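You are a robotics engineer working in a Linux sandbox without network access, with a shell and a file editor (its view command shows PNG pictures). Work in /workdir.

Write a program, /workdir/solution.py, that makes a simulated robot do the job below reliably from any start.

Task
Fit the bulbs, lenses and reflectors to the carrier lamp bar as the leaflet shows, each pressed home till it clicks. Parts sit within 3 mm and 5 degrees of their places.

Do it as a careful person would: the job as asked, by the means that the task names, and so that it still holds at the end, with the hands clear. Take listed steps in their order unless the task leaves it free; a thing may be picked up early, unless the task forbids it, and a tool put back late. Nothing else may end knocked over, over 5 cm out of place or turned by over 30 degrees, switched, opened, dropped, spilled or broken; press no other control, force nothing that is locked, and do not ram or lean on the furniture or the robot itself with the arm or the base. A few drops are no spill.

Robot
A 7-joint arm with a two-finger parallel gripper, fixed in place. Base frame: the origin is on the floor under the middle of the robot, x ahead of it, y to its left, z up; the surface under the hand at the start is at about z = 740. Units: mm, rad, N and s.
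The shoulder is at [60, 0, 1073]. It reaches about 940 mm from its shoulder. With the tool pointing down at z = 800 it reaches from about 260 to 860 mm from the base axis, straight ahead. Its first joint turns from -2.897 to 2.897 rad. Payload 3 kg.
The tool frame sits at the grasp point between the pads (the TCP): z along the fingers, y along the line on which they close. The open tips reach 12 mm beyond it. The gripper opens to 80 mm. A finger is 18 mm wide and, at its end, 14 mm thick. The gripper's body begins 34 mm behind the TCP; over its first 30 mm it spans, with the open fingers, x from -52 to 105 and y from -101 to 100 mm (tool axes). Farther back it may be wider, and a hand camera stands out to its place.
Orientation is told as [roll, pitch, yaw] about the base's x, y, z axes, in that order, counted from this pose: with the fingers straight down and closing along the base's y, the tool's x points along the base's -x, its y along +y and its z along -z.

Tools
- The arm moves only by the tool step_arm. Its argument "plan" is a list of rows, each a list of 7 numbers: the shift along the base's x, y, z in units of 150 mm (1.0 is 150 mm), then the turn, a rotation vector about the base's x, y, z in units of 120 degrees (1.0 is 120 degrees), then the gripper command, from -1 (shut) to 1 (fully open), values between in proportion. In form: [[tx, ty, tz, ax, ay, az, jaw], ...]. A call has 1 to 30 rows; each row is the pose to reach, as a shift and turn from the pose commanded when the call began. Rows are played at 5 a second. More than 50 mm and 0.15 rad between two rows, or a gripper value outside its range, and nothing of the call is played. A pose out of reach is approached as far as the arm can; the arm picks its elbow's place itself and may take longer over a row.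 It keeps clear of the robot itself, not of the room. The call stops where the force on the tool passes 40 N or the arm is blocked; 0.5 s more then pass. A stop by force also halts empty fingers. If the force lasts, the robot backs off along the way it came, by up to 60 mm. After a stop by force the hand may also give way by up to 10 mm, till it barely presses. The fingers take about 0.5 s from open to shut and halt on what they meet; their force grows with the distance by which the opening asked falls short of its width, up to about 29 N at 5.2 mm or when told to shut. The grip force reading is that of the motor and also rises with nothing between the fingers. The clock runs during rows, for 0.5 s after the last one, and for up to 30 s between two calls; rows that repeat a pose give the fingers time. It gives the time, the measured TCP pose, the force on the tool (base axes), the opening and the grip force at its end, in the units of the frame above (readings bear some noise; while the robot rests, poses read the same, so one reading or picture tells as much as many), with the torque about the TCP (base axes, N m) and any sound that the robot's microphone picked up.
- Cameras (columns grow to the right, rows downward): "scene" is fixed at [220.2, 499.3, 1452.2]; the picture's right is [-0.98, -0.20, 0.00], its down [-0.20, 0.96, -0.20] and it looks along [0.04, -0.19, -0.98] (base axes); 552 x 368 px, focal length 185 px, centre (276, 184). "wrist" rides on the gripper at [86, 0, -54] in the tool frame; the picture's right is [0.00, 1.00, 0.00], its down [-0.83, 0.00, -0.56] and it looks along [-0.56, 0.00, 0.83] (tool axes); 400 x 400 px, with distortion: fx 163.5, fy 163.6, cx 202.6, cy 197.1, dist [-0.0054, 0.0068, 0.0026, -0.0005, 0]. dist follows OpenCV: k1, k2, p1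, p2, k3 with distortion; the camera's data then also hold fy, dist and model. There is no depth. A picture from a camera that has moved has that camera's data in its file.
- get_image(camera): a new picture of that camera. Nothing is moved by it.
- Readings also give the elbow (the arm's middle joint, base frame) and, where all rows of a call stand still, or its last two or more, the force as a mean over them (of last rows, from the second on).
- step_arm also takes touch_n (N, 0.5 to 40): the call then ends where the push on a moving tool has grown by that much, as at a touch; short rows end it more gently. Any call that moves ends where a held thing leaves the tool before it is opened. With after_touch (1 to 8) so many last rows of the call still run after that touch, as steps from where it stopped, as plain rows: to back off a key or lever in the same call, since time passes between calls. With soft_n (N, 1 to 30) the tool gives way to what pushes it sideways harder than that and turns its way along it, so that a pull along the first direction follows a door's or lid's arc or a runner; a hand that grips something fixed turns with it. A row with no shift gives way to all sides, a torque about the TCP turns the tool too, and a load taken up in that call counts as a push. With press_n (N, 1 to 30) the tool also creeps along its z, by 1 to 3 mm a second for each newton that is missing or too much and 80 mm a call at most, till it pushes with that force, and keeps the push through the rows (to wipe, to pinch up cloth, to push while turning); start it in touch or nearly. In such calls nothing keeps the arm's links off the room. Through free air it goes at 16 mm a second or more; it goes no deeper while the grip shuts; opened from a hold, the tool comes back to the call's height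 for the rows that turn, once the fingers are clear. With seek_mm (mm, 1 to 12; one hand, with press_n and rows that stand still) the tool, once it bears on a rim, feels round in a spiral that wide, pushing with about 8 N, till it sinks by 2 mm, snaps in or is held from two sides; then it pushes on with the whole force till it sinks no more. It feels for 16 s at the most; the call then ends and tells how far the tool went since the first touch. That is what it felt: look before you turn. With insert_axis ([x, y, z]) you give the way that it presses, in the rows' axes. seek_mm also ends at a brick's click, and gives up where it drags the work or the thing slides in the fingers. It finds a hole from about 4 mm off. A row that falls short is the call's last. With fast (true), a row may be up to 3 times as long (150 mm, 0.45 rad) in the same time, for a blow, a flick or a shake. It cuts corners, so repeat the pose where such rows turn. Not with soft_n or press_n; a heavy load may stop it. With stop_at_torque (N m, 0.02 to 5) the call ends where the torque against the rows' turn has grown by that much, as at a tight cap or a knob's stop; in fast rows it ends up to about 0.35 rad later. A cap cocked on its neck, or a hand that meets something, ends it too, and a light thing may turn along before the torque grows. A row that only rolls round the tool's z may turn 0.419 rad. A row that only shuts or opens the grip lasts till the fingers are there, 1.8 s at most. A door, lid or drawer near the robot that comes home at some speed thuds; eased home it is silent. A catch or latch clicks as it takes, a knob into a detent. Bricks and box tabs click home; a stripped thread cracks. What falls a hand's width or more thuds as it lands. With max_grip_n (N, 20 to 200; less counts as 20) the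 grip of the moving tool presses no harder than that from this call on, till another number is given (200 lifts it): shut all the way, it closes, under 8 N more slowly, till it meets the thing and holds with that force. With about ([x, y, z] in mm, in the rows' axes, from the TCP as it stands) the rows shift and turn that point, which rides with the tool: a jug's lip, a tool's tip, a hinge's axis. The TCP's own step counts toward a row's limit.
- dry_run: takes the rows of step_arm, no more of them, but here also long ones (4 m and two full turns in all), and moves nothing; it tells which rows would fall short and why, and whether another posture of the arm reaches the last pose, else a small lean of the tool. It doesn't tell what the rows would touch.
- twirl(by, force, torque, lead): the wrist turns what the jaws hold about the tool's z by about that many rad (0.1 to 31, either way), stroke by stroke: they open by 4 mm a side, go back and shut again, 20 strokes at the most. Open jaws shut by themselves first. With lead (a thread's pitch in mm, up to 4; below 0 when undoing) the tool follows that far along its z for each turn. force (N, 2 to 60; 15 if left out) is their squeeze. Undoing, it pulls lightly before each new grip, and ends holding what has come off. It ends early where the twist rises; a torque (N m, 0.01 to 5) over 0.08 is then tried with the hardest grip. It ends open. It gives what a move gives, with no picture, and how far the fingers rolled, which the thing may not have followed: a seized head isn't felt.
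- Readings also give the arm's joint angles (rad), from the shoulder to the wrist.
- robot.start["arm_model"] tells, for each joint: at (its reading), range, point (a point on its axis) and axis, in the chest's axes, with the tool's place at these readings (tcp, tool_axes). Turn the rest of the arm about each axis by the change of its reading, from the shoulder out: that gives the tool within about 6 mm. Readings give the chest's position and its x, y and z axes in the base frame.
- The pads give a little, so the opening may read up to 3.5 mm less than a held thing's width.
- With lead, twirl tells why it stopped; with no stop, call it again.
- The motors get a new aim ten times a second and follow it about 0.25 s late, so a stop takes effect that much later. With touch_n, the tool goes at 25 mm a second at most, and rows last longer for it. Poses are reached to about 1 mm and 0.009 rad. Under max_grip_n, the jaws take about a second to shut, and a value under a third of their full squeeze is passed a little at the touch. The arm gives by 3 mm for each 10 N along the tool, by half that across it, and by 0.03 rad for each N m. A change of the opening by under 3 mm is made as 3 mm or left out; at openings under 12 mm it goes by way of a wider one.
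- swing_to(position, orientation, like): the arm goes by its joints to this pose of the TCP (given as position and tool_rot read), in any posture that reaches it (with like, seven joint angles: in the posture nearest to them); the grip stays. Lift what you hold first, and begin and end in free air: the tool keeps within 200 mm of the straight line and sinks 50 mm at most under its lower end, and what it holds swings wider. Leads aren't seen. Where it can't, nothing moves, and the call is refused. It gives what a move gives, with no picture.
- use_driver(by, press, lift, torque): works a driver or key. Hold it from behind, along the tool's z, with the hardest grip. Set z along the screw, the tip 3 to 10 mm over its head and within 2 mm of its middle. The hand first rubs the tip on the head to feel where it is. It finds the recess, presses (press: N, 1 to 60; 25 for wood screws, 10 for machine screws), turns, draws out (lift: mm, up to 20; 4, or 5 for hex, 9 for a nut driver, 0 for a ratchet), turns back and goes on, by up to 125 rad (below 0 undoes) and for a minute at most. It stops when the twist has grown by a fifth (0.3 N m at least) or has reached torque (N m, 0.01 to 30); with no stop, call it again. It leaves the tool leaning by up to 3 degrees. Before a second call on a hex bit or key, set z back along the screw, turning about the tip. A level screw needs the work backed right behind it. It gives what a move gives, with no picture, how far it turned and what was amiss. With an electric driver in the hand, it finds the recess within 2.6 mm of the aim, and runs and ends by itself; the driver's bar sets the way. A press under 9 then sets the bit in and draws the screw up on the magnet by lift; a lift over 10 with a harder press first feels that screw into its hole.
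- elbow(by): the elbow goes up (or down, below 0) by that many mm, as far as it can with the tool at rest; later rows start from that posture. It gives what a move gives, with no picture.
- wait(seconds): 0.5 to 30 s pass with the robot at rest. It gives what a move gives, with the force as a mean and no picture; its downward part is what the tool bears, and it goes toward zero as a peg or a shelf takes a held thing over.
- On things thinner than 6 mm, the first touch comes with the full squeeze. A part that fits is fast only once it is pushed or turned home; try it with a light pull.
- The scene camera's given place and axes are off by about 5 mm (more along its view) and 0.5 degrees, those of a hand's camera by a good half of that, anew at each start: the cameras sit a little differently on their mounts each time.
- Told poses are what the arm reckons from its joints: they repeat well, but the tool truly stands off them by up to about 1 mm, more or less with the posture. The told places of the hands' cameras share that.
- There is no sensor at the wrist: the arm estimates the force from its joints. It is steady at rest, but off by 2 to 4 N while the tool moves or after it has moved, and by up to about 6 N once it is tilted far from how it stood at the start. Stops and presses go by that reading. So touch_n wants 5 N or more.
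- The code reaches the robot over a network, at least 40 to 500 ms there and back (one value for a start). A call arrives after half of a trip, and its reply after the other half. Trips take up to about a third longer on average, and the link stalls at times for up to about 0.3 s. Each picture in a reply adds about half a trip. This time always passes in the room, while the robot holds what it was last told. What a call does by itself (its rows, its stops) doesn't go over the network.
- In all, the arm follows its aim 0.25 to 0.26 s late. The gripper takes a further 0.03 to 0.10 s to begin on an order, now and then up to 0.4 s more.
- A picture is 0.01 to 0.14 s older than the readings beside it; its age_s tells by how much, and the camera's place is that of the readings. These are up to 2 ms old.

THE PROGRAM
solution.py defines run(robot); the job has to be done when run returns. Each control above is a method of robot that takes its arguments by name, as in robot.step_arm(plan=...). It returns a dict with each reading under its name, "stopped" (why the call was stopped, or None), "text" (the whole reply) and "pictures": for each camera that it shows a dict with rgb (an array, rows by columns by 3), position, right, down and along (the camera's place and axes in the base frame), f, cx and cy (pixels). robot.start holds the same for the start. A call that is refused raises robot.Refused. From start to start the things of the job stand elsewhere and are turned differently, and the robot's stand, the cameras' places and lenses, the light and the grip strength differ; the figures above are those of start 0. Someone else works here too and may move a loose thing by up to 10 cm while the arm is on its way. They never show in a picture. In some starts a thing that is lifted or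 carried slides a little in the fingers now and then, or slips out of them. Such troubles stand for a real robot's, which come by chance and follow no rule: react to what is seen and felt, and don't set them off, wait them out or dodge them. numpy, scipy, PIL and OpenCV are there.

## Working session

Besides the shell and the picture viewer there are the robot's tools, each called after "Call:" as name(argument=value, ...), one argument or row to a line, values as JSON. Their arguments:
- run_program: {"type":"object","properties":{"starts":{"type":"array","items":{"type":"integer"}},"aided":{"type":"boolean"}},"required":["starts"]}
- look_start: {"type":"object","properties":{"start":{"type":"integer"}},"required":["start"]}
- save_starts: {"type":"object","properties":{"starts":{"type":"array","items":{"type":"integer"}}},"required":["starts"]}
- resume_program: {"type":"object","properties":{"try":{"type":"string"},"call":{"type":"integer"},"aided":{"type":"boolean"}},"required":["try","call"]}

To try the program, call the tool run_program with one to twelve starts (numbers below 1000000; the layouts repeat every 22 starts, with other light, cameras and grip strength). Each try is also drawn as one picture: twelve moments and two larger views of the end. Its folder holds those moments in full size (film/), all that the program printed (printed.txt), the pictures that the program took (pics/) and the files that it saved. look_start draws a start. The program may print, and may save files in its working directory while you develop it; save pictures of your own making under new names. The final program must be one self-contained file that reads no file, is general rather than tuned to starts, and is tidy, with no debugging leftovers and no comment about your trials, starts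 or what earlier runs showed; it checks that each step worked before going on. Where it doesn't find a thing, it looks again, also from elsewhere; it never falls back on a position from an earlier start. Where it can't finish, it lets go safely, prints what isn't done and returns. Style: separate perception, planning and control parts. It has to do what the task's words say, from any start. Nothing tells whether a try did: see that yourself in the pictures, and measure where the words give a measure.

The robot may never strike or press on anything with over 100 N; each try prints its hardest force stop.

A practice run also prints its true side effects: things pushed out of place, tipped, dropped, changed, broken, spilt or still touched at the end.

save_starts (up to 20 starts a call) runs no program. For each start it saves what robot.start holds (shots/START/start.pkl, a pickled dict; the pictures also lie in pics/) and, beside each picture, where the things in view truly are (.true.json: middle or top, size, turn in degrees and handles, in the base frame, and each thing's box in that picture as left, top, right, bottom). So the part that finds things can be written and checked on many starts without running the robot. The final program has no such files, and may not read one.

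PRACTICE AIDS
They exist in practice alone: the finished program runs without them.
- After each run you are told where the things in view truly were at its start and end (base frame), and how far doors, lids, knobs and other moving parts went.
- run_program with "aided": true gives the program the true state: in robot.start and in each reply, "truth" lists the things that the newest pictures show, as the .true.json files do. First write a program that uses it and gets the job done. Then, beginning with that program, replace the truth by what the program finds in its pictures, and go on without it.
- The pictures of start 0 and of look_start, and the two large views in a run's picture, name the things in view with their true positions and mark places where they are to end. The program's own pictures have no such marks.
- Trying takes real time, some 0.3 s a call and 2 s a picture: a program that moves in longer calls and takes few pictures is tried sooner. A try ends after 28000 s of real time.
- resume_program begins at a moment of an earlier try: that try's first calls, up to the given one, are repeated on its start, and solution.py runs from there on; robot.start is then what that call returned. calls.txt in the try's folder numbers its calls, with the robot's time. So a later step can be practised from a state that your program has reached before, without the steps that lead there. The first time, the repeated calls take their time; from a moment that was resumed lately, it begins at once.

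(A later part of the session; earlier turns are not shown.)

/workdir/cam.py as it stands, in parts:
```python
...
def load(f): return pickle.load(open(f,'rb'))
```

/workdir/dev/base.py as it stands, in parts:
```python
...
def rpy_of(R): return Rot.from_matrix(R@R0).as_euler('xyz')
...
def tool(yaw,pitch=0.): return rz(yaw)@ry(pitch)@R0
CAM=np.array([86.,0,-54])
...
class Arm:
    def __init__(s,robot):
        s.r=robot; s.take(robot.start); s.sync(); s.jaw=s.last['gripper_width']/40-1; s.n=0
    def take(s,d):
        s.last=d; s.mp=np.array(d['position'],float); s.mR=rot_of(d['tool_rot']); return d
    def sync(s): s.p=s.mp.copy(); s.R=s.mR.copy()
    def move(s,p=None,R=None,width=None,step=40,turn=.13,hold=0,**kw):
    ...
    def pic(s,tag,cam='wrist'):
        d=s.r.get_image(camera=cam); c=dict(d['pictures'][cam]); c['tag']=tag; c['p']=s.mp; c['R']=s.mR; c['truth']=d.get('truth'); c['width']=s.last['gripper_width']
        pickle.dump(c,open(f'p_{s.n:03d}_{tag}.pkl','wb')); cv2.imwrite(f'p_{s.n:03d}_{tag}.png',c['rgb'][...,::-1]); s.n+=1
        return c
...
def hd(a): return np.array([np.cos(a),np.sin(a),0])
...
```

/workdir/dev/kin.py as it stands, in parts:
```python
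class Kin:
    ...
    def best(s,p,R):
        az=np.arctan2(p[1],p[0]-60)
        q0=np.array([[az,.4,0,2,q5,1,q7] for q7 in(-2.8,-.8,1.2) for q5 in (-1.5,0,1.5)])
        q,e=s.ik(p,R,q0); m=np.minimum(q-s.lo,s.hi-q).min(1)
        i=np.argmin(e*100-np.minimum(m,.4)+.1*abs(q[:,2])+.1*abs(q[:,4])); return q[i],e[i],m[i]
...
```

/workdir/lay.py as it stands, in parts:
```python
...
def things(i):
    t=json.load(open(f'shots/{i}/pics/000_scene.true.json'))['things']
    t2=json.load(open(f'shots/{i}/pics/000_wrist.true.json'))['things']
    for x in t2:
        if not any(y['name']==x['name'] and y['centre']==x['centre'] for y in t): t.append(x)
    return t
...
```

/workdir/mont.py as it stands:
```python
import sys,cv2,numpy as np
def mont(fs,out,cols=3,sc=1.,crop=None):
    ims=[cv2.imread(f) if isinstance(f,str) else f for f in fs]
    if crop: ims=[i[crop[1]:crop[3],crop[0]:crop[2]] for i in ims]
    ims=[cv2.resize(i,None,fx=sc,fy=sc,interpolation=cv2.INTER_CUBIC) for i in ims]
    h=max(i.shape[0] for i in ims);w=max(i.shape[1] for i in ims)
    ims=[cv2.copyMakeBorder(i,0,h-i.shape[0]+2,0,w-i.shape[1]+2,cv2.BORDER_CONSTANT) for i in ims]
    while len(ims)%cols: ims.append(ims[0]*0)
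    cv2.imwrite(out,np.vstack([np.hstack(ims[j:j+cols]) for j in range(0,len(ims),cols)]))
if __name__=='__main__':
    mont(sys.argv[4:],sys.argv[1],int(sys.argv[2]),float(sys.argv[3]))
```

Call:
run_program(
  starts=[2],
  aided=true,
)

```text
start 2: the program ran to its end; ended at 159 s after 107 calls; force stops 0; side effects: none; picture: runs/009_start2/film.png
truly, at the start (base frame, mm): carrier lamp bar middle [382.0, 533.0, 759.0], turned -48.0 degrees; small bulb middle [253.0, 299.0, 747.0], turned -25.0 degrees; large bulb middle [161.0, 561.0, 749.0], turned 150.0 degrees; amber bulb middle [349.0, 374.0, 749.0], turned -125.0 degrees; small bulb middle [197.0, 334.0, 747.0], turned -31.0 degrees; large bulb middle [575.0, 144.0, 749.0], turned -8.0 degrees; amber bulb middle [323.0, 450.0, 749.0], turned 45.0 degrees; round reflector middle [75.0, 433.0, 746.0], turned 4.0 degrees; red lens middle [-23.0, 614.0, 765.0], turned 56.0 degrees; amber lens middle [28.0, 713.0, 765.0], turned 69.0 degrees; round reflector middle [551.0, 0.0, 746.0], turned -24.0 degrees; red lens middle [529.0, 228.0, 765.0], turned 128.0 degrees; amber lens middle [657.0, 218.0, 765.0], turned -132.0 degrees; bulb block middle [356.0, 285.0, 747.0], turned -45.0 degrees; bulb block middle [214.0, 426.0, 747.0], turned -45.0 degrees
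truly, at the end (base frame, mm): carrier lamp bar middle [382.0, 533.0, 759.0], turned -48.0 degrees; small bulb middle [253.0, 299.0, 747.0], turned -25.0 degrees; large bulb middle [161.0, 561.0, 749.0], turned 150.0 degrees; amber bulb middle [349.0, 374.0, 749.0], turned -125.0 degrees; small bulb middle [197.0, 334.0, 747.0], turned -31.0 degrees; amber bulb middle [323.0, 450.0, 749.0], turned 45.0 degrees; round reflector middle [318.0, 604.0, 770.0], turned 56.0 degrees; red lens middle [266.0, 663.0, 789.0], turned 132.0 degrees; amber lens middle [212.0, 723.0, 789.0], turned 132.0 degrees; round reflector middle [446.0, 461.0, 770.0], turned -72.0 degrees; red lens middle [529.0, 228.0, 765.0], turned 128.0 degrees; amber lens middle [552.0, 342.0, 789.0], turned 132.0 degrees; leaflet middle [587.0, 630.0, 873.0], turned -52.0 degrees; bulb block middle [356.0, 285.0, 747.0], turned -45.0 degrees; bulb block middle [214.0, 426.0, 747.0], turned -45.0 degrees
 [318.0, 604.0, 770.0] 56.0 0 [764.0, 776.0]
swing e 0.0000 margin 1.16 dq [ 0.01  0.   -0.01 -0.    0.01  0.01 -0.01] t 99.2 None err [-0.2 -0.7 -0.2] fk [0.  0.3 0.3]
 p [657.0, 217.8, 772.1] e [0.0, -0.2, 0.1] F [0.7, 0.3, 2.1] w 79.6 0.0  
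grip p [657.1, 217.8, 772.2] e [0.1, -0.2, 0.2] F [0.5, 0.5, 2.0] w 54.0 39.3  
   truth amber lens [657.0, 218.0, 893.0] -132.0 0 [867.0, 918.0]
swing e 0.0000 margin 0.72 dq [-0.02 -0.    0.03  0.   -0.02 -0.    0.01] t 112.2 None err [-0.1 -0.1 -0.2] fk [ 0.1 -0.  -0.1]
   truth amber lens [553.0, 341.0, 801.0] 132.0 1 [775.0, 826.0]
target [552.2 343.1 796. ]
touch p [552.4, 342.9, 797.4] e [0.0, 0.0, 0.0] F [-0.6, 1.2, 2.1] w 54.0 38.8 stopped in row 8: the force on the tool changed by as much as was asked; the commanded pos 
   truth amber lens [552.0, 342.0, 790.0] 132.0 0 [765.0, 816.0]
 p [552.7, 343.0, 797.3] e [0.3, 0.1, 1.9] F [-2.5, 1.1, 5.6] w 54.0 39.0  
 p [552.7, 342.9, 797.2] e [0.3, 0.0, 3.8] F [-2.8, 1.5, 9.3] w 54.0 39.0  
 p [552.8, 343.0, 797.1] e [0.4, 0.1, 5.7] F [-4.0, 0.8, 13.5] w 54.0 39.2  
 p [551.9, 343.3, 796.1] e [-0.5, 0.4, 6.7] F [-9.0, -0.5, 17.4] w 54.0 38.8  {'heard': 'snap'}
   truth amber lens [552.0, 342.0, 789.0] 132.0 0 [764.0, 814.0]
   truth amber lens [552.0, 342.0, 789.0] 132.0 0 [764.0, 814.0]
swing e 0.0000 margin 0.61 dq [ 0.04  0.   -0.04 -0.    0.01  0.   -0.01] t 130.4 None err [-0.1 -0.3  0. ] fk [0.6 0.2 0.8]
 p [551.0, 0.4, 754.3] e [0.0, 0.4, 0.3] F [0.3, 0.1, 1.9] w 80.0 0.1  
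grip p [550.8, 0.5, 754.5] e [-0.2, 0.5, 0.5] F [0.7, -0.2, 1.5] w 50.7 38.7  
   truth round reflector [550.0, 0.0, 892.0] -24.0 1 [885.0, 898.0]
swing e 0.0000 margin 0.56 dq [-0.03 -0.01  0.03  0.   -0.02 -0.01  0.01] t 143.8 None err [-0.2  0.2 -0.7] fk [ 0.4 -0.4  0.1]
   truth round reflector [449.0, 461.0, 782.0] -73.0 1 [775.0, 788.0]
target [446.4 461.8 778. ]
touch p [449.0, 461.8, 785.7] e [0.0, 0.0, 0.0] F [0.3, -1.2, 1.2] w 50.7 38.8 stopped in row 5: the force on the tool changed by as much as was asked; the commanded pos 
   truth round reflector [449.0, 461.0, 777.0] -72.0 1 [771.0, 784.0]
seek 6.2 p [445.8, 461.7, 778.4] e [0.0, 0.0, 0.0] F [1.0, 0.3, 1.2] w 50.7 38.8 stopped in row 3: it sank and bears again, or is held from two sides; the commanded pose i {'the tool went since the first touch': [-3.5, -0.2, -7.4], 'heard': 'snap'}
   truth round reflector [446.0, 461.0, 770.0] -72.0 0 [764.0, 776.0]
   truth round reflector [446.0, 461.0, 770.0] -72.0 0 [764.0, 776.0]
```

```bash
cd /workdir; d=$(ls -d runs/*|tail -1); grep -v '^swing' $d/printed.txt | cut -c1-420 | head -48; python3 -c "
from mont import *
import glob
f=sorted(glob.glob('$d/p_*.png'))
mont([cv2.imread(x)[330:80:-1,340:60:-1] for x in [f[i] for i in (1,2,3,5,8,9,11,13,14,15,16,17)]],'v/b.png',4,1.35)
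"
```

```text
 p [28.1, 712.8, 771.8] e [0.1, -0.2, -0.2] F [0.5, 0.5, 1.6] w 80.0 0.0  
grip p [28.0, 712.8, 772.0] e [0.0, -0.2, 0.0] F [0.5, 0.7, 1.7] w 54.0 38.9  
   truth amber lens [29.0, 713.0, 893.0] 69.0 0 [868.0, 918.0]
   truth amber lens [212.0, 724.0, 801.0] 132.0 0 [776.0, 826.0]
target [212.9 723.9 796. ]
touch p [213.3, 723.1, 797.5] e [0.0, 0.0, 0.0] F [1.3, -1.8, 0.9] w 54.0 38.6 stopped in row 9: the force on the tool changed by as much as was asked; the commanded pos 
   truth amber lens [212.0, 723.0, 790.0] 132.0 0 [765.0, 816.0]
 p [213.1, 723.2, 797.4] e [-0.2, 0.1, 1.9] F [2.2, -4.0, 4.2] w 54.0 38.9  
 p [213.2, 723.3, 797.4] e [-0.1, 0.2, 3.9] F [1.1, -4.7, 7.4] w 54.0 38.9  
 p [213.2, 723.4, 797.3] e [-0.1, 0.3, 5.8] F [0.4, -6.8, 11.0] w 54.0 39.5  
 p [213.2, 723.4, 797.3] e [-0.1, 0.3, 7.8] F [0.0, -8.5, 14.5] w 54.0 38.9  
 p [213.2, 723.5, 797.2] e [-0.1, 0.4, 9.7] F [-0.4, -10.2, 17.9] w 54.0 39.2  
 p [213.1, 722.8, 796.3] e [-0.2, -0.3, 10.8] F [-1.4, -12.0, 21.0] w 54.0 38.8  {'heard': 'snap'}
   truth amber lens [212.0, 723.0, 789.0] 132.0 0 [764.0, 814.0]
   truth amber lens [212.0, 723.0, 789.0] 132.0 0 [764.0, 814.0]
 p [-23.3, 614.3, 771.9] e [-0.3, 0.3, -0.1] F [0.4, 1.2, 1.7] w 80.0 0.0  
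grip p [-23.2, 614.2, 771.5] e [-0.2, 0.2, -0.5] F [0.6, 0.8, 2.0] w 54.0 39.1  
   truth red lens [-22.0, 614.0, 894.0] 56.0 0 [869.0, 919.0]
   truth red lens [269.0, 662.0, 801.0] 132.0 0 [776.0, 827.0]
target [266.8 663.4 796. ]
touch p [269.4, 663.3, 801.5] e [0.0, 0.0, 0.0] F [0.3, -0.9, 2.3] w 54.0 38.7 stopped in row 6: the force on the tool changed by as much as was asked; the commanded pos 
   truth red lens [269.0, 663.0, 795.0] 132.0 0 [770.0, 820.0]
seek 6.0 p [266.5, 663.0, 795.7] e [0.0, 0.0, 0.0] F [-1.2, -4.7, 3.1] w 54.0 38.7 stopped in row 3: it sank and bears again, or is held from two sides; the commanded pose i {'the tool went since the first touch': [-3.2, -0.5, -5.9], 'heard': 'snap'}
   truth red lens [266.0, 663.0, 789.0] 132.0 0 [764.0, 814.0]
   truth red lens [266.0, 663.0, 789.0] 132.0 0 [764.0, 814.0]
 p [75.2, 432.8, 753.7] e [0.2, -0.2, -0.3] F [-0.1, -0.7, 1.8] w 80.0 0.1  
grip p [75.2, 432.7, 753.7] e [0.2, -0.3, -0.3] F [-0.1, -0.7, 2.0] w 49.8 39.3  
   truth round reflector [75.0, 433.0, 892.0] 4.0 0 [886.0, 898.0]
   truth round reflector [318.0, 605.0, 782.0] 56.0 0 [776.0, 788.0]
target [318.7 605.2 778. ]
touch p [318.6, 604.8, 779.4] e [0.0, 0.0, 0.0] F [0.6, -0.2, 1.8] w 49.8 39.4 stopped in row 8: the force on the tool changed by as much as was asked; the commanded pos 
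   truth round reflector [318.0, 605.0, 771.0] 56.0 0 [765.0, 778.0]
 p [318.7, 604.8, 779.2] e [0.1, 0.0, 1.8] F [0.3, -1.4, 5.2] w 49.8 39.3  
 p [318.7, 604.9, 779.1] e [0.1, 0.1, 3.7] F [-0.7, -3.4, 9.4] w 49.8 39.1  
 p [318.8, 604.9, 779.1] e [0.2, 0.1, 5.7] F [-1.5, -5.4, 13.5] w 49.8 39.4  
 p [318.8, 604.8, 779.0] e [0.2, 0.0, 7.6] F [-2.3, -7.4, 17.5] w 49.8 39.4  
 p [318.7, 604.4, 777.7] e [0.1, -0.4, 8.3] F [-3.2, -9.3, 20.6] w 49.8 38.8  {'heard': 'snap'}
   truth round reflector [318.0, 604.0, 770.0] 56.0 0 [764.0, 776.0]
   truth round reflector [318.0, 604.0, 770.0] 56.0 0 [764.0, 776.0]
 p [657.0, 217.8, 772.1] e [0.0, -0.2, 0.1] F [0.7, 0.3, 2.1] w 79.6 0.0  
grip p [657.1, 217.8, 772.2] e [0.1, -0.2, 0.2] F [0.5, 0.5, 2.0] w 54.0 39.3  
   truth amber lens [657.0, 218.0, 893.0] -132.0 0 [867.0, 918.0]
   truth amber lens [553.0, 341.0, 801.0] 132.0 1 [775.0, 826.0]
target [552.2 343.1 796. ]
touch p [552.4, 342.9, 797.4] e [0.0, 0.0, 0.0] F [-0.6, 1.2, 2.1] w 54.0 38.8 stopped in row 8: the force on the tool changed by as much as was asked; the commanded pos 
   truth amber lens [552.0, 342.0, 790.0] 132.0 0 [765.0, 816.0]
 p [552.7, 343.0, 797.3] e [0.3, 0.1, 1.9] F [-2.5, 1.1, 5.6] w 54.0 39.0  
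 p [552.7, 342.9, 797.2] e [0.3, 0.0, 3.8] F [-2.8, 1.5, 9.3] w 54.0 39.0  
```

View /workdir/v/b.png

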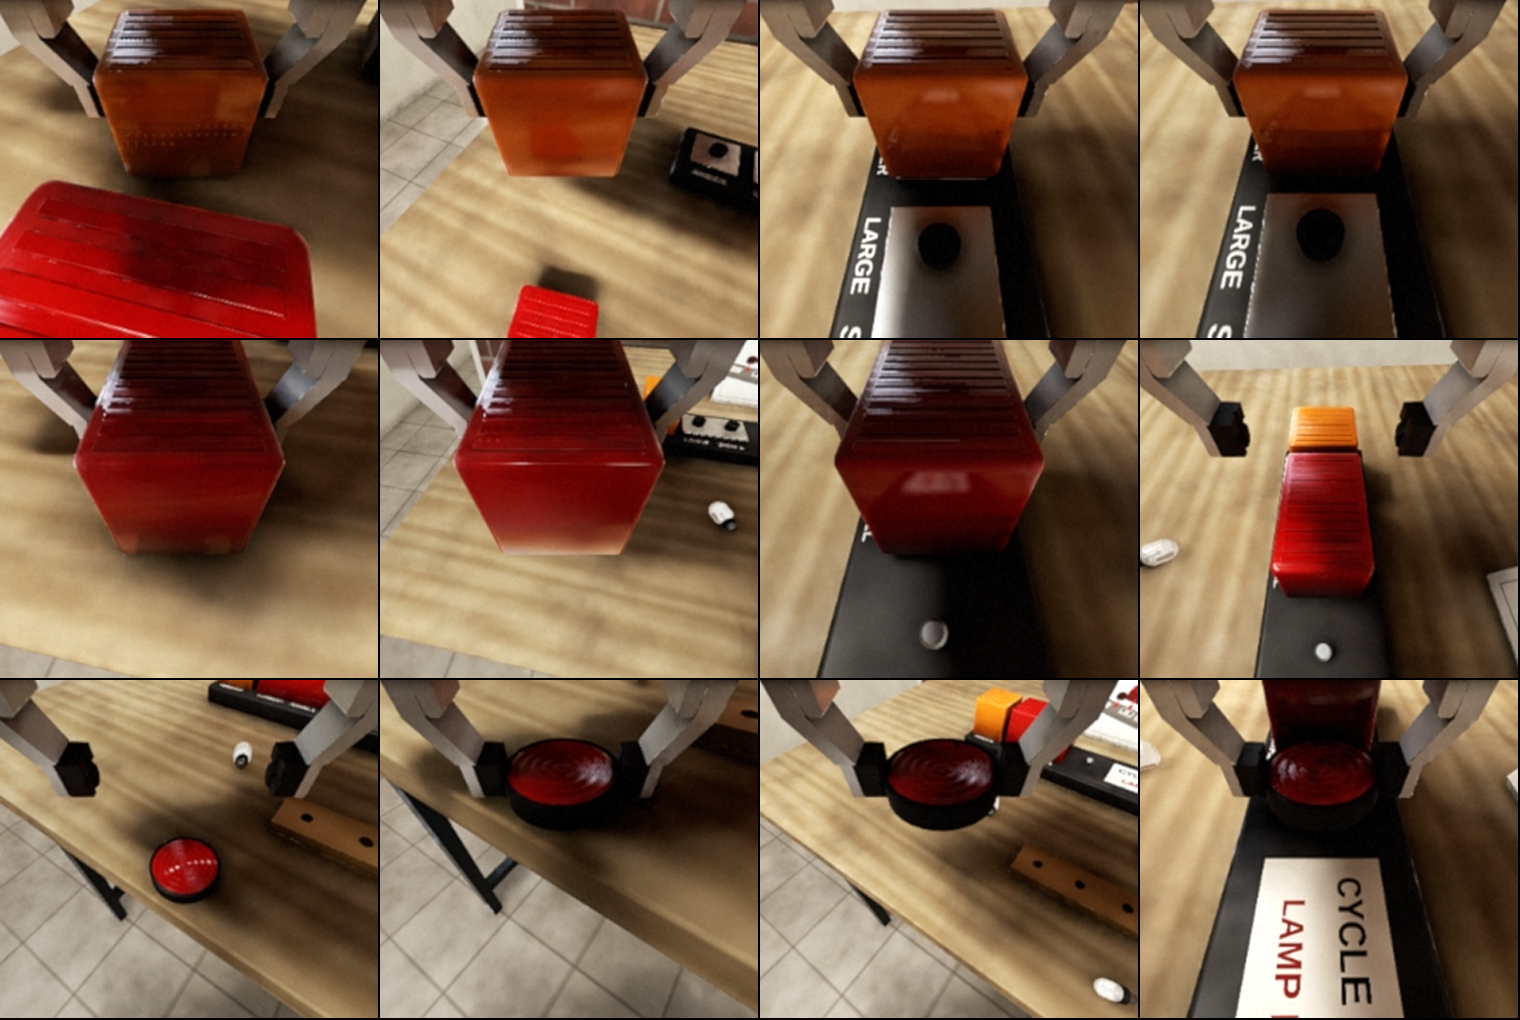

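```bash
cd /workdir; ls -l --time-style=full-iso runs/009_start2/p_000*.png runs/009_start2/p_029*.png runs/009_start2/film.png | cut -c30-; cat > reach.py <<'E'
exec(open('dev/base.py').read()); exec(open('dev/kin.py').read())
from lay import things
for i in range(22):
    st=pickle.load(open(f'shots/{i}/start.pkl','rb')); k=Kin(st)
    t=things(i)
    if i+22<40:
        for x in things(i+22):
            if not any(y['name']==x['name'] and np.linalg.norm(np.subtract(y['centre'],x['centre']))<9 for y in t): t.append(x)
    if np.abs(k.pt[0]-[60,0,1073]).max()>1: print(i,k.pt[0])
    for x in t:
        c=np.array(x['centre']); r=np.hypot(c[0]-60,c[1]); az=np.arctan2(c[1],c[0]-60)
        if r<785 or x['name']=='leaflet': continue
        n=x['name']; z=772 if 'lens' in n else 755
        rel=(x['yaw']-np.degrees(az)+90)%180-90
        ys=[np.radians(rel)+az] if n=='red lens' else [np.radians((rel+45)%90-45)+az]
        if 'refl' in n: ys=[az]
        ok=[]
        for p in (0,10,20,30,40,50):
            q,e,m=k.best(np.array([*c[:2],z]),tool(ys[0],-np.radians(p)))
            ok.append(int(e*300))
        print(i,n,'r',round(r),'rel',round(rel),'short',ok)
E
python3 reach.py
```

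```text
210 1970-01-01 00:00:00.000000000 +0000 runs/009_start2/film.png
622 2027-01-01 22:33:23.375710096 +0000 runs/009_start2/p_000_pre.png
803 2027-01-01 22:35:30.871714756 +0000 runs/009_start2/p_029_grip.png
0 round reflector r 793 rel 60 short [0, 0, 0, 0, 0, 0]
0 amber lens r 856 rel -21 short [52, 24, 0, 0, 0, 0]
0 amber lens r 794 rel -46 short [0, 0, 0, 0, 0, 0]
1 round reflector r 863 rel 55 short [58, 32, 6, 0, 0, 0]
3 small bulb r 827 rel 8 short [26, 0, 0, 0, 0, 0]
3 round reflector r 863 rel -56 short [60, 33, 7, 0, 0, 0]
3 red lens r 850 rel -72 short [47, 37, 32, 29, 27, 28]
3 amber lens r 789 rel 63 short [0, 0, 0, 0, 0, 0]
4 round reflector r 795 rel 77 short [0, 0, 0, 0, 0, 0]
5 round reflector r 870 rel -45 short [68, 39, 14, 0, 0, 0]
6 large bulb r 794 rel -63 short [0, 0, 0, 0, 0, 0]
6 round reflector r 805 rel -38 short [6, 0, 0, 0, 0, 0]
6 round reflector r 825 rel 27 short [24, 0, 0, 0, 0, 0]
7 round reflector r 793 rel 36 short [0, 0, 0, 0, 0, 0]
8 amber lens r 796 rel -87 short [0, 0, 0, 0, 0, 0]
9 amber lens r 795 rel -27 short [0, 0, 0, 0, 0, 0]
9 amber lens r 796 rel -17 short [0, 0, 0, 0, 0, 0]
10 amber lens r 883 rel 1 short [78, 45, 24, 3, 0, 0]
10 amber bulb r 799 rel -69 short [0, 0, 0, 0, 0, 0]
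11 round reflector r 872 rel -80 short [70, 40, 16, 0, 0, 0]
12 large bulb r 859 rel 43 short [57, 35, 17, 3, 0, 0]
12 red lens r 860 rel 17 short [55, 26, 3, 0, 0, 0]
13 amber lens r 831 rel 3 short [27, 0, 0, 0, 0, 0]
13 red lens r 894 rel -89 short [84, 88, 89, 89, 100, 115]
14 round reflector r 812 rel 71 short [12, 0, 0, 0, 0, 0]
14 amber lens r 869 rel -13 short [62, 35, 11, 0, 0, 0]
16 round reflector r 834 rel 80 short [33, 3, 0, 0, 0, 0]
16 amber lens r 809 rel -4 short [7, 0, 0, 0, 0, 0]
17 small bulb r 834 rel 35 short [32, 9, 0, 0, 0, 0]
17 round reflector r 861 rel 32 short [57, 31, 5, 0, 0, 0]
18 red lens r 848 rel 45 short [45, 22, 5, 0, 0, 0]
19 round reflector r 861 rel -52 short [57, 31, 5, 0, 0, 0]
19 round reflector r 808 rel -39 short [8, 0, 0, 0, 0, 0]
```

```bash
cd /workdir
cat > dev/e7.py <<'E'
def run(robot):
    a=Arm(robot); k=Kin(robot.start)
    T=robot.start['truth']; b=[x for x in T if 'carrier' in x['name']][0]
    c=np.array([*b['centre'][:2],740.]); y=np.radians(b['yaw']); V=hd(y+np.pi/2)
    if V@c<0: y+=np.pi; V=-V
    U=hd(y); v=np.arctan2(V[1],V[0]); al=np.array([-.5625,0,.8268])
    def go(p,R):
        q,e,m=k.best(np.array(p,float),R)
        if e>.003: print('skip'); return False
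        try: a.take(robot.swing_to(position=[float(x) for x in p],orientation=[float(x) for x in rpy_of(R)],like=[float(x) for x in q])); a.sync(); return True
        except robot.Refused as e: print(e); return False
    def look(t,yaw,pitch,dist,tag):
        R=tool(yaw,np.radians(pitch)); p=np.array(t)-R@al*dist-R@CAM
        if go(p,R): a.pic(tag)
    a.move(a.p+Z*40)
    for u in (-360,-120,120,360):
        g=c+U*u-V*110; g[:2]*=min(1,640/np.linalg.norm(g[:2])); p=g+Z*290
        if go(p,tool(v-u/360*.25,np.radians(18))): a.pic('survey')
    t=c+Z*24
    look(t+U*200,v,-28,230,'cal'); look(t+U*120,v-1.4,5,190,'cal'); look(t,v,30,190,'cal'); look(t-U*120,v+1.4,5,190,'cal'); look(t-U*200,v,-28,230,'cal')
    seen=set()
    for x in sorted(T,key=lambda x:np.dot(x['centre'],U)):
        p=np.array(x['centre'])
        if x['name'] in seen or not any(n in x['name'] for n in('bulb','lens','refl')) or 'block' in x['name'] or p@V>c@V+20 or np.hypot(*p[:2])>720: continue
        seen.add(x['name']); look([*p[:2],750],np.arctan2(p[1],p[0]),15,195,'near')
E
cat dev/base.py dev/kin.py dev/e7.py > solution.py
```

```text
(no output)
```

Call:
run_program(
  starts=[0,1,3,4,5,6],
  aided=true,
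)

```text
start 0: the program ran to its end; ended at 35 s after 25 calls; force stops 0; side effects: none; picture: runs/010_start0/film.png
truly, at the start (base frame, mm): carrier lamp bar middle [306.0, 518.0, 759.0], turned -45.0 degrees; large bulb middle [489.0, 460.0, 749.0], turned 68.0 degrees; amber bulb middle [255.0, 696.0, 750.0], turned -8.0 degrees; small bulb middle [381.0, 555.0, 747.0], turned 21.0 degrees; large bulb middle [74.0, 454.0, 749.0], turned 174.0 degrees; amber bulb middle [553.0, 427.0, 749.0], turned 74.0 degrees; round reflector middle [3.0, 791.0, 746.0], turned -26.0 degrees; red lens middle [-68.0, 696.0, 765.0], turned 37.0 degrees; amber lens middle [181.0, 847.0, 765.0], turned -119.0 degrees; round reflector middle [429.0, 196.0, 746.0], turned -117.0 degrees; red lens middle [692.0, 252.0, 765.0], turned 73.0 degrees; amber lens middle [685.0, 490.0, 765.0], turned -8.0 degrees; bulb block middle [285.0, 356.0, 747.0], turned -45.0 degrees
truly, at the end (base frame, mm): carrier lamp bar middle [306.0, 518.0, 759.0], turned -45.0 degrees; large bulb middle [489.0, 460.0, 749.0], turned 68.0 degrees; amber bulb middle [255.0, 696.0, 750.0], turned -8.0 degrees; large bulb middle [74.0, 454.0, 749.0], turned 174.0 degrees; amber bulb middle [553.0, 427.0, 749.0], turned 74.0 degrees; round reflector middle [3.0, 791.0, 746.0], turned -26.0 degrees; red lens middle [-68.0, 696.0, 765.0], turned 37.0 degrees; amber lens middle [181.0, 847.0, 765.0], turned -119.0 degrees; round reflector middle [429.0, 196.0, 746.0], turned -117.0 degrees; red lens middle [692.0, 252.0, 765.0], turned 73.0 degrees; amber lens middle [685.0, 490.0, 765.0], turned -8.0 degrees; bulb block middle [285.0, 356.0, 747.0], turned -45.0 degrees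; bulb block middle [144.0, 497.0, 747.0], turned -45.0 degrees

start 1: the program ran to its end; ended at 51 s after 31 calls; force stops 0; side effects: none; picture: runs/010_start1/film.png
truly, at the start (base frame, mm): carrier lamp bar middle [398.0, 496.0, 759.0], turned 136.0 degrees; small bulb middle [149.0, 411.0, 747.0], turned -115.0 degrees; large bulb middle [199.0, 322.0, 749.0], turned -106.0 degrees; amber bulb middle [264.0, 488.0, 749.0], turned 155.0 degrees; small bulb middle [433.0, 298.0, 747.0], turned 75.0 degrees; large bulb middle [409.0, 350.0, 749.0], turned -118.0 degrees; amber bulb middle [416.0, 108.0, 749.0], turned -149.0 degrees; round reflector middle [238.0, 844.0, 746.0], turned -47.0 degrees; red lens middle [99.0, 512.0, 765.0], turned -112.0 degrees; amber lens middle [88.0, 673.0, 765.0], turned -121.0 degrees; round reflector middle [614.0, 172.0, 746.0], turned -162.0 degrees; red lens middle [589.0, 38.0, 765.0], turned -127.0 degrees; amber lens middle [772.0, 199.0, 765.0], turned -67.0 degrees; bulb block middle [356.0, 285.0, 747.0], turned -45.0 degrees
truly, at the end (base frame, mm): carrier lamp bar middle [398.0, 496.0, 759.0], turned 136.0 degrees; small bulb middle [149.0, 411.0, 747.0], turned -115.0 degrees; large bulb middle [199.0, 322.0, 749.0], turned -106.0 degrees; amber bulb middle [264.0, 488.0, 749.0], turned 155.0 degrees; small bulb middle [433.0, 298.0, 747.0], turned 75.0 degrees; large bulb middle [409.0, 350.0, 749.0], turned -118.0 degrees; amber bulb middle [416.0, 108.0, 749.0], turned -149.0 degrees; round reflector middle [238.0, 844.0, 746.0], turned -47.0 degrees; red lens middle [99.0, 512.0, 765.0], turned -112.0 degrees; amber lens middle [88.0, 673.0, 765.0], turned -121.0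 degrees; round reflector middle [614.0, 172.0, 746.0], turned -162.0 degrees; red lens middle [589.0, 38.0, 765.0], turned -127.0 degrees; amber lens middle [772.0, 199.0, 765.0], turned -67.0 degrees; bulb block middle [356.0, 285.0, 747.0], turned -45.0 degrees

start 3: the program ran to its end; ended at 32 s after 27 calls; force stops 0; side effects: none; picture: runs/010_start3/film.png
truly, at the start (base frame, mm): carrier lamp bar middle [558.0, 483.0, 759.0], turned -44.0 degrees; small bulb middle [438.0, 735.0, 747.0], turned 71.0 degrees; large bulb middle [497.0, 260.0, 749.0], turned -81.0 degrees; amber bulb middle [294.0, 639.0, 749.0], turned -147.0 degrees; small bulb middle [561.0, 347.0, 747.0], turned 27.0 degrees; large bulb middle [657.0, 256.0, 749.0], turned -64.0 degrees; amber bulb middle [698.0, 148.0, 749.0], turned -137.0 degrees; round reflector middle [348.0, 814.0, 746.0], turned 15.0 degrees; red lens middle [265.0, 546.0, 765.0], turned 159.0 degrees; amber lens middle [207.0, 697.0, 765.0], turned 105.0 degrees; round reflector middle [599.0, 178.0, 746.0], turned -180.0 degrees; red lens middle [821.0, 379.0, 765.0], turned 134.0 degrees; amber lens middle [814.0, 231.0, 765.0], turned -100.0 degrees; bulb block middle [391.0, 462.0, 747.0], turned -45.0 degrees; bulb block middle [532.0, 321.0, 747.0], turned -45.0 degrees
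truly, at the end (base frame, mm): carrier lamp bar middle [558.0, 483.0, 759.0], turned -44.0 degrees; small bulb middle [438.0, 735.0, 747.0], turned 71.0 degrees; large bulb middle [497.0, 260.0, 749.0], turned -81.0 degrees; amber bulb middle [294.0, 639.0, 749.0], turned -147.0 degrees; small bulb middle [561.0, 347.0, 747.0], turned 27.0 degrees; large bulb middle [657.0, 256.0, 749.0], turned -64.0 degrees; amber bulb middle [698.0, 148.0, 749.0], turned -137.0 degrees; round reflector middle [348.0, 814.0, 746.0], turned 15.0 degrees; red lens middle [265.0, 546.0, 765.0], turned 159.0 degrees; amber lens middle [207.0, 697.0, 765.0], turned 105.0 degrees; round reflector middle [599.0, 178.0, 746.0], turned -180.0 degrees; red lens middle [821.0, 379.0, 765.0], turned 134.0 degrees; amber lens middle [814.0, 231.0, 765.0], turned -100.0 degrees; bulb block middle [532.0, 321.0, 747.0], turned -45.0 degrees; bulb block middle [391.0, 462.0, 747.0], turned -45.0 degrees
skip

start 4: the program crashed; ended at 0 s after 1 calls; force stops 0; side effects: none; picture: runs/010_start4/film.png
truly, at the start (base frame, mm): carrier lamp bar middle [561.0, 336.0, 759.0], turned -45.0 degrees; small bulb middle [157.0, 591.0, 747.0], turned -47.0 degrees; large bulb middle [378.0, 415.0, 749.0], turned -77.0 degrees; amber bulb middle [661.0, 110.0, 749.0], turned -109.0 degrees; large bulb middle [384.0, 217.0, 749.0], turned -138.0 degrees; amber bulb middle [618.0, 392.0, 749.0], turned -72.0 degrees; round reflector middle [470.0, 611.0, 746.0], turned 93.0 degrees; red lens middle [254.0, 416.0, 765.0], turned 20.0 degrees; amber lens middle [182.0, 485.0, 765.0], turned 142.0 degrees; round reflector middle [854.0, 34.0, 746.0], turned 79.0 degrees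; red lens middle [736.0, -22.0, 765.0], turned -127.0 degrees; amber lens middle [649.0, 17.0, 765.0], turned -6.0 degrees; bulb block middle [532.0, 179.0, 747.0], turned -45.0 degrees
truly, at the end (base frame, mm): carrier lamp bar middle [561.0, 336.0, 759.0], turned -45.0 degrees; small bulb middle [157.0, 591.0, 747.0], turned -47.0 degrees; large bulb middle [378.0, 415.0, 749.0], turned -77.0 degrees; amber bulb middle [661.0, 110.0, 749.0], turned -109.0 degrees; large bulb middle [384.0, 217.0, 749.0], turned -138.0 degrees; amber bulb middle [618.0, 392.0, 749.0], turned -72.0 degrees; round reflector middle [470.0, 611.0, 746.0], turned 93.0 degrees; red lens middle [254.0, 416.0, 765.0], turned 20.0 degrees; amber lens middle [182.0, 485.0, 765.0], turned 142.0 degrees; round reflector middle [854.0, 34.0, 746.0], turned 79.0 degrees; red lens middle [736.0, -22.0, 765.0], turned -127.0 degrees; amber lens middle [649.0, 17.0, 765.0], turned -6.0 degrees; bulb block middle [532.0, 179.0, 747.0], turned -45.0 degrees
Traceback (most recent call last):
  File "solution.py", line 101, in run
    a.move(a.p+Z*40)
    ~~~~~~^^^^^^^^^^
  File "solution.py", line 28, in move
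    d=s.take(s.r.step_arm(plan=[[float(x) for x in r] for r in rows],**kw))
             ~~~~~~~~~~~~^^^^^^^^^^^^^^^^^^^^^^^^^^^^^^^^^^^^^^^^^^^^^^^^^
Refused: 1.0025 is not a number from -1 to 1

start 5: the program ran to its end; ended at 31 s after 27 calls; force stops 0; side effects: none; picture: runs/010_start5/film.png
truly, at the start (base frame, mm): carrier lamp bar middle [534.0, 333.0, 759.0], turned -46.0 degrees; small bulb middle [382.0, 206.0, 747.0], turned -146.0 degrees; large bulb middle [307.0, 317.0, 749.0], turned -121.0 degrees; amber bulb middle [578.0, 482.0, 749.0], turned -120.0 degrees; large bulb middle [616.0, 399.0, 749.0], turned -46.0 degrees; amber bulb middle [526.0, 130.0, 749.0], turned 36.0 degrees; round reflector middle [435.0, 612.0, 746.0], turned 166.0 degrees; red lens middle [163.0, 576.0, 765.0], turned -4.0 degrees; amber lens middle [508.0, 524.0, 765.0], turned -64.0 degrees; round reflector middle [897.0, 239.0, 746.0], turned -29.0 degrees; red lens middle [678.0, -5.0, 765.0], turned -146.0 degrees; amber lens middle [783.0, 36.0, 765.0], turned 59.0 degrees; bulb block middle [482.0, 151.0, 747.0], turned -64.0 degrees; bulb block middle [391.0, 320.0, 747.0], turned -45.0 degrees
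truly, at the end (base frame, mm): carrier lamp bar middle [534.0, 333.0, 759.0], turned -46.0 degrees; small bulb middle [382.0, 206.0, 747.0], turned -146.0 degrees; large bulb middle [307.0, 317.0, 749.0], turned -121.0 degrees; amber bulb middle [578.0, 482.0, 749.0], turned -120.0 degrees; small bulb middle [750.0, 223.0, 747.0], turned -19.0 degrees; large bulb middle [616.0, 399.0, 749.0], turned -46.0 degrees; amber bulb middle [526.0, 130.0, 749.0], turned 36.0 degrees; round reflector middle [435.0, 612.0, 746.0], turned 166.0 degrees; red lens middle [163.0, 576.0, 765.0], turned -4.0 degrees; amber lens middle [508.0, 524.0, 765.0], turned -64.0 degrees; round reflector middle [897.0, 239.0, 746.0], turned -29.0 degrees; red lens middle [678.0, -5.0, 765.0], turned -146.0 degrees; amber lens middle [783.0, 36.0, 765.0], turned 59.0 degrees; bulb block middle [482.0, 151.0, 747.0], turned -64.0 degrees; bulb block middle [391.0, 320.0, 747.0], turned -45.0 degrees; leaflet middle [744.0, 533.0, 873.0], turned -48.0 degrees

start 6: the program ran to its end; ended at 29 s after 25 calls; force stops 0; side effects: none; picture: runs/010_start6/film.png
truly, at the start (base frame, mm): carrier lamp bar middle [481.0, 542.0, 759.0], turned -43.0 degrees; small bulb middle [325.0, 436.0, 747.0], turned 84.0 degrees; large bulb middle [637.0, 545.0, 749.0], turned -20.0 degrees; amber bulb middle [439.0, 313.0, 749.0], turned -132.0 degrees; small bulb middle [502.0, 641.0, 747.0], turned -85.0 degrees; large bulb middle [729.0, 284.0, 749.0], turned -117.0 degrees; amber bulb middle [413.0, 369.0, 749.0], turned -109.0 degrees; round reflector middle [166.0, 798.0, 746.0], turned 44.0 degrees; red lens middle [251.0, 601.0, 765.0], turned 68.0 degrees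; amber lens middle [121.0, 667.0, 765.0], turned 44.0 degrees; round reflector middle [789.0, 387.0, 746.0], turned 55.0 degrees; red lens middle [594.0, 194.0, 765.0], turned 37.0 degrees; amber lens middle [764.0, 146.0, 765.0], turned 84.0 degrees; bulb block middle [355.0, 497.0, 747.0], turned -45.0 degrees
truly, at the end (base frame, mm): carrier lamp bar middle [481.0, 542.0, 759.0], turned -43.0 degrees; small bulb middle [325.0, 436.0, 747.0], turned 84.0 degrees; large bulb middle [637.0, 545.0, 749.0], turned -20.0 degrees; amber bulb middle [439.0, 313.0, 749.0], turned -132.0 degrees; small bulb middle [502.0, 641.0, 747.0], turned -85.0 degrees; large bulb middle [729.0, 284.0, 749.0], turned -117.0 degrees; amber bulb middle [413.0, 369.0, 749.0], turned -109.0 degrees; round reflector middle [166.0, 798.0, 746.0], turned 44.0 degrees; red lens middle [251.0, 601.0, 765.0], turned 68.0 degrees; amber lens middle [121.0, 667.0, 765.0], turned 44.0 degrees; round reflector middle [789.0, 387.0, 746.0], turned 55.0 degrees; red lens middle [594.0, 194.0, 765.0], turned 37.0 degrees; bulb block middle [497.0, 356.0, 747.0], turned -45.0 degrees; bulb block middle [355.0, 497.0, 747.0], turned -45.0 degrees; leaflet middle [748.0, 651.0, 873.0], turned -47.0 degrees
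skip
```

```bash
cd /workdir; sed -i "s|s.jaw=s.last\['gripper_width'\]/40-1|s.jaw=min(1,s.last['gripper_width']/40-1)|" dev/base.py; cat dev/base.py dev/kin.py dev/e7.py > solution.py
```

```text
(no output)
```

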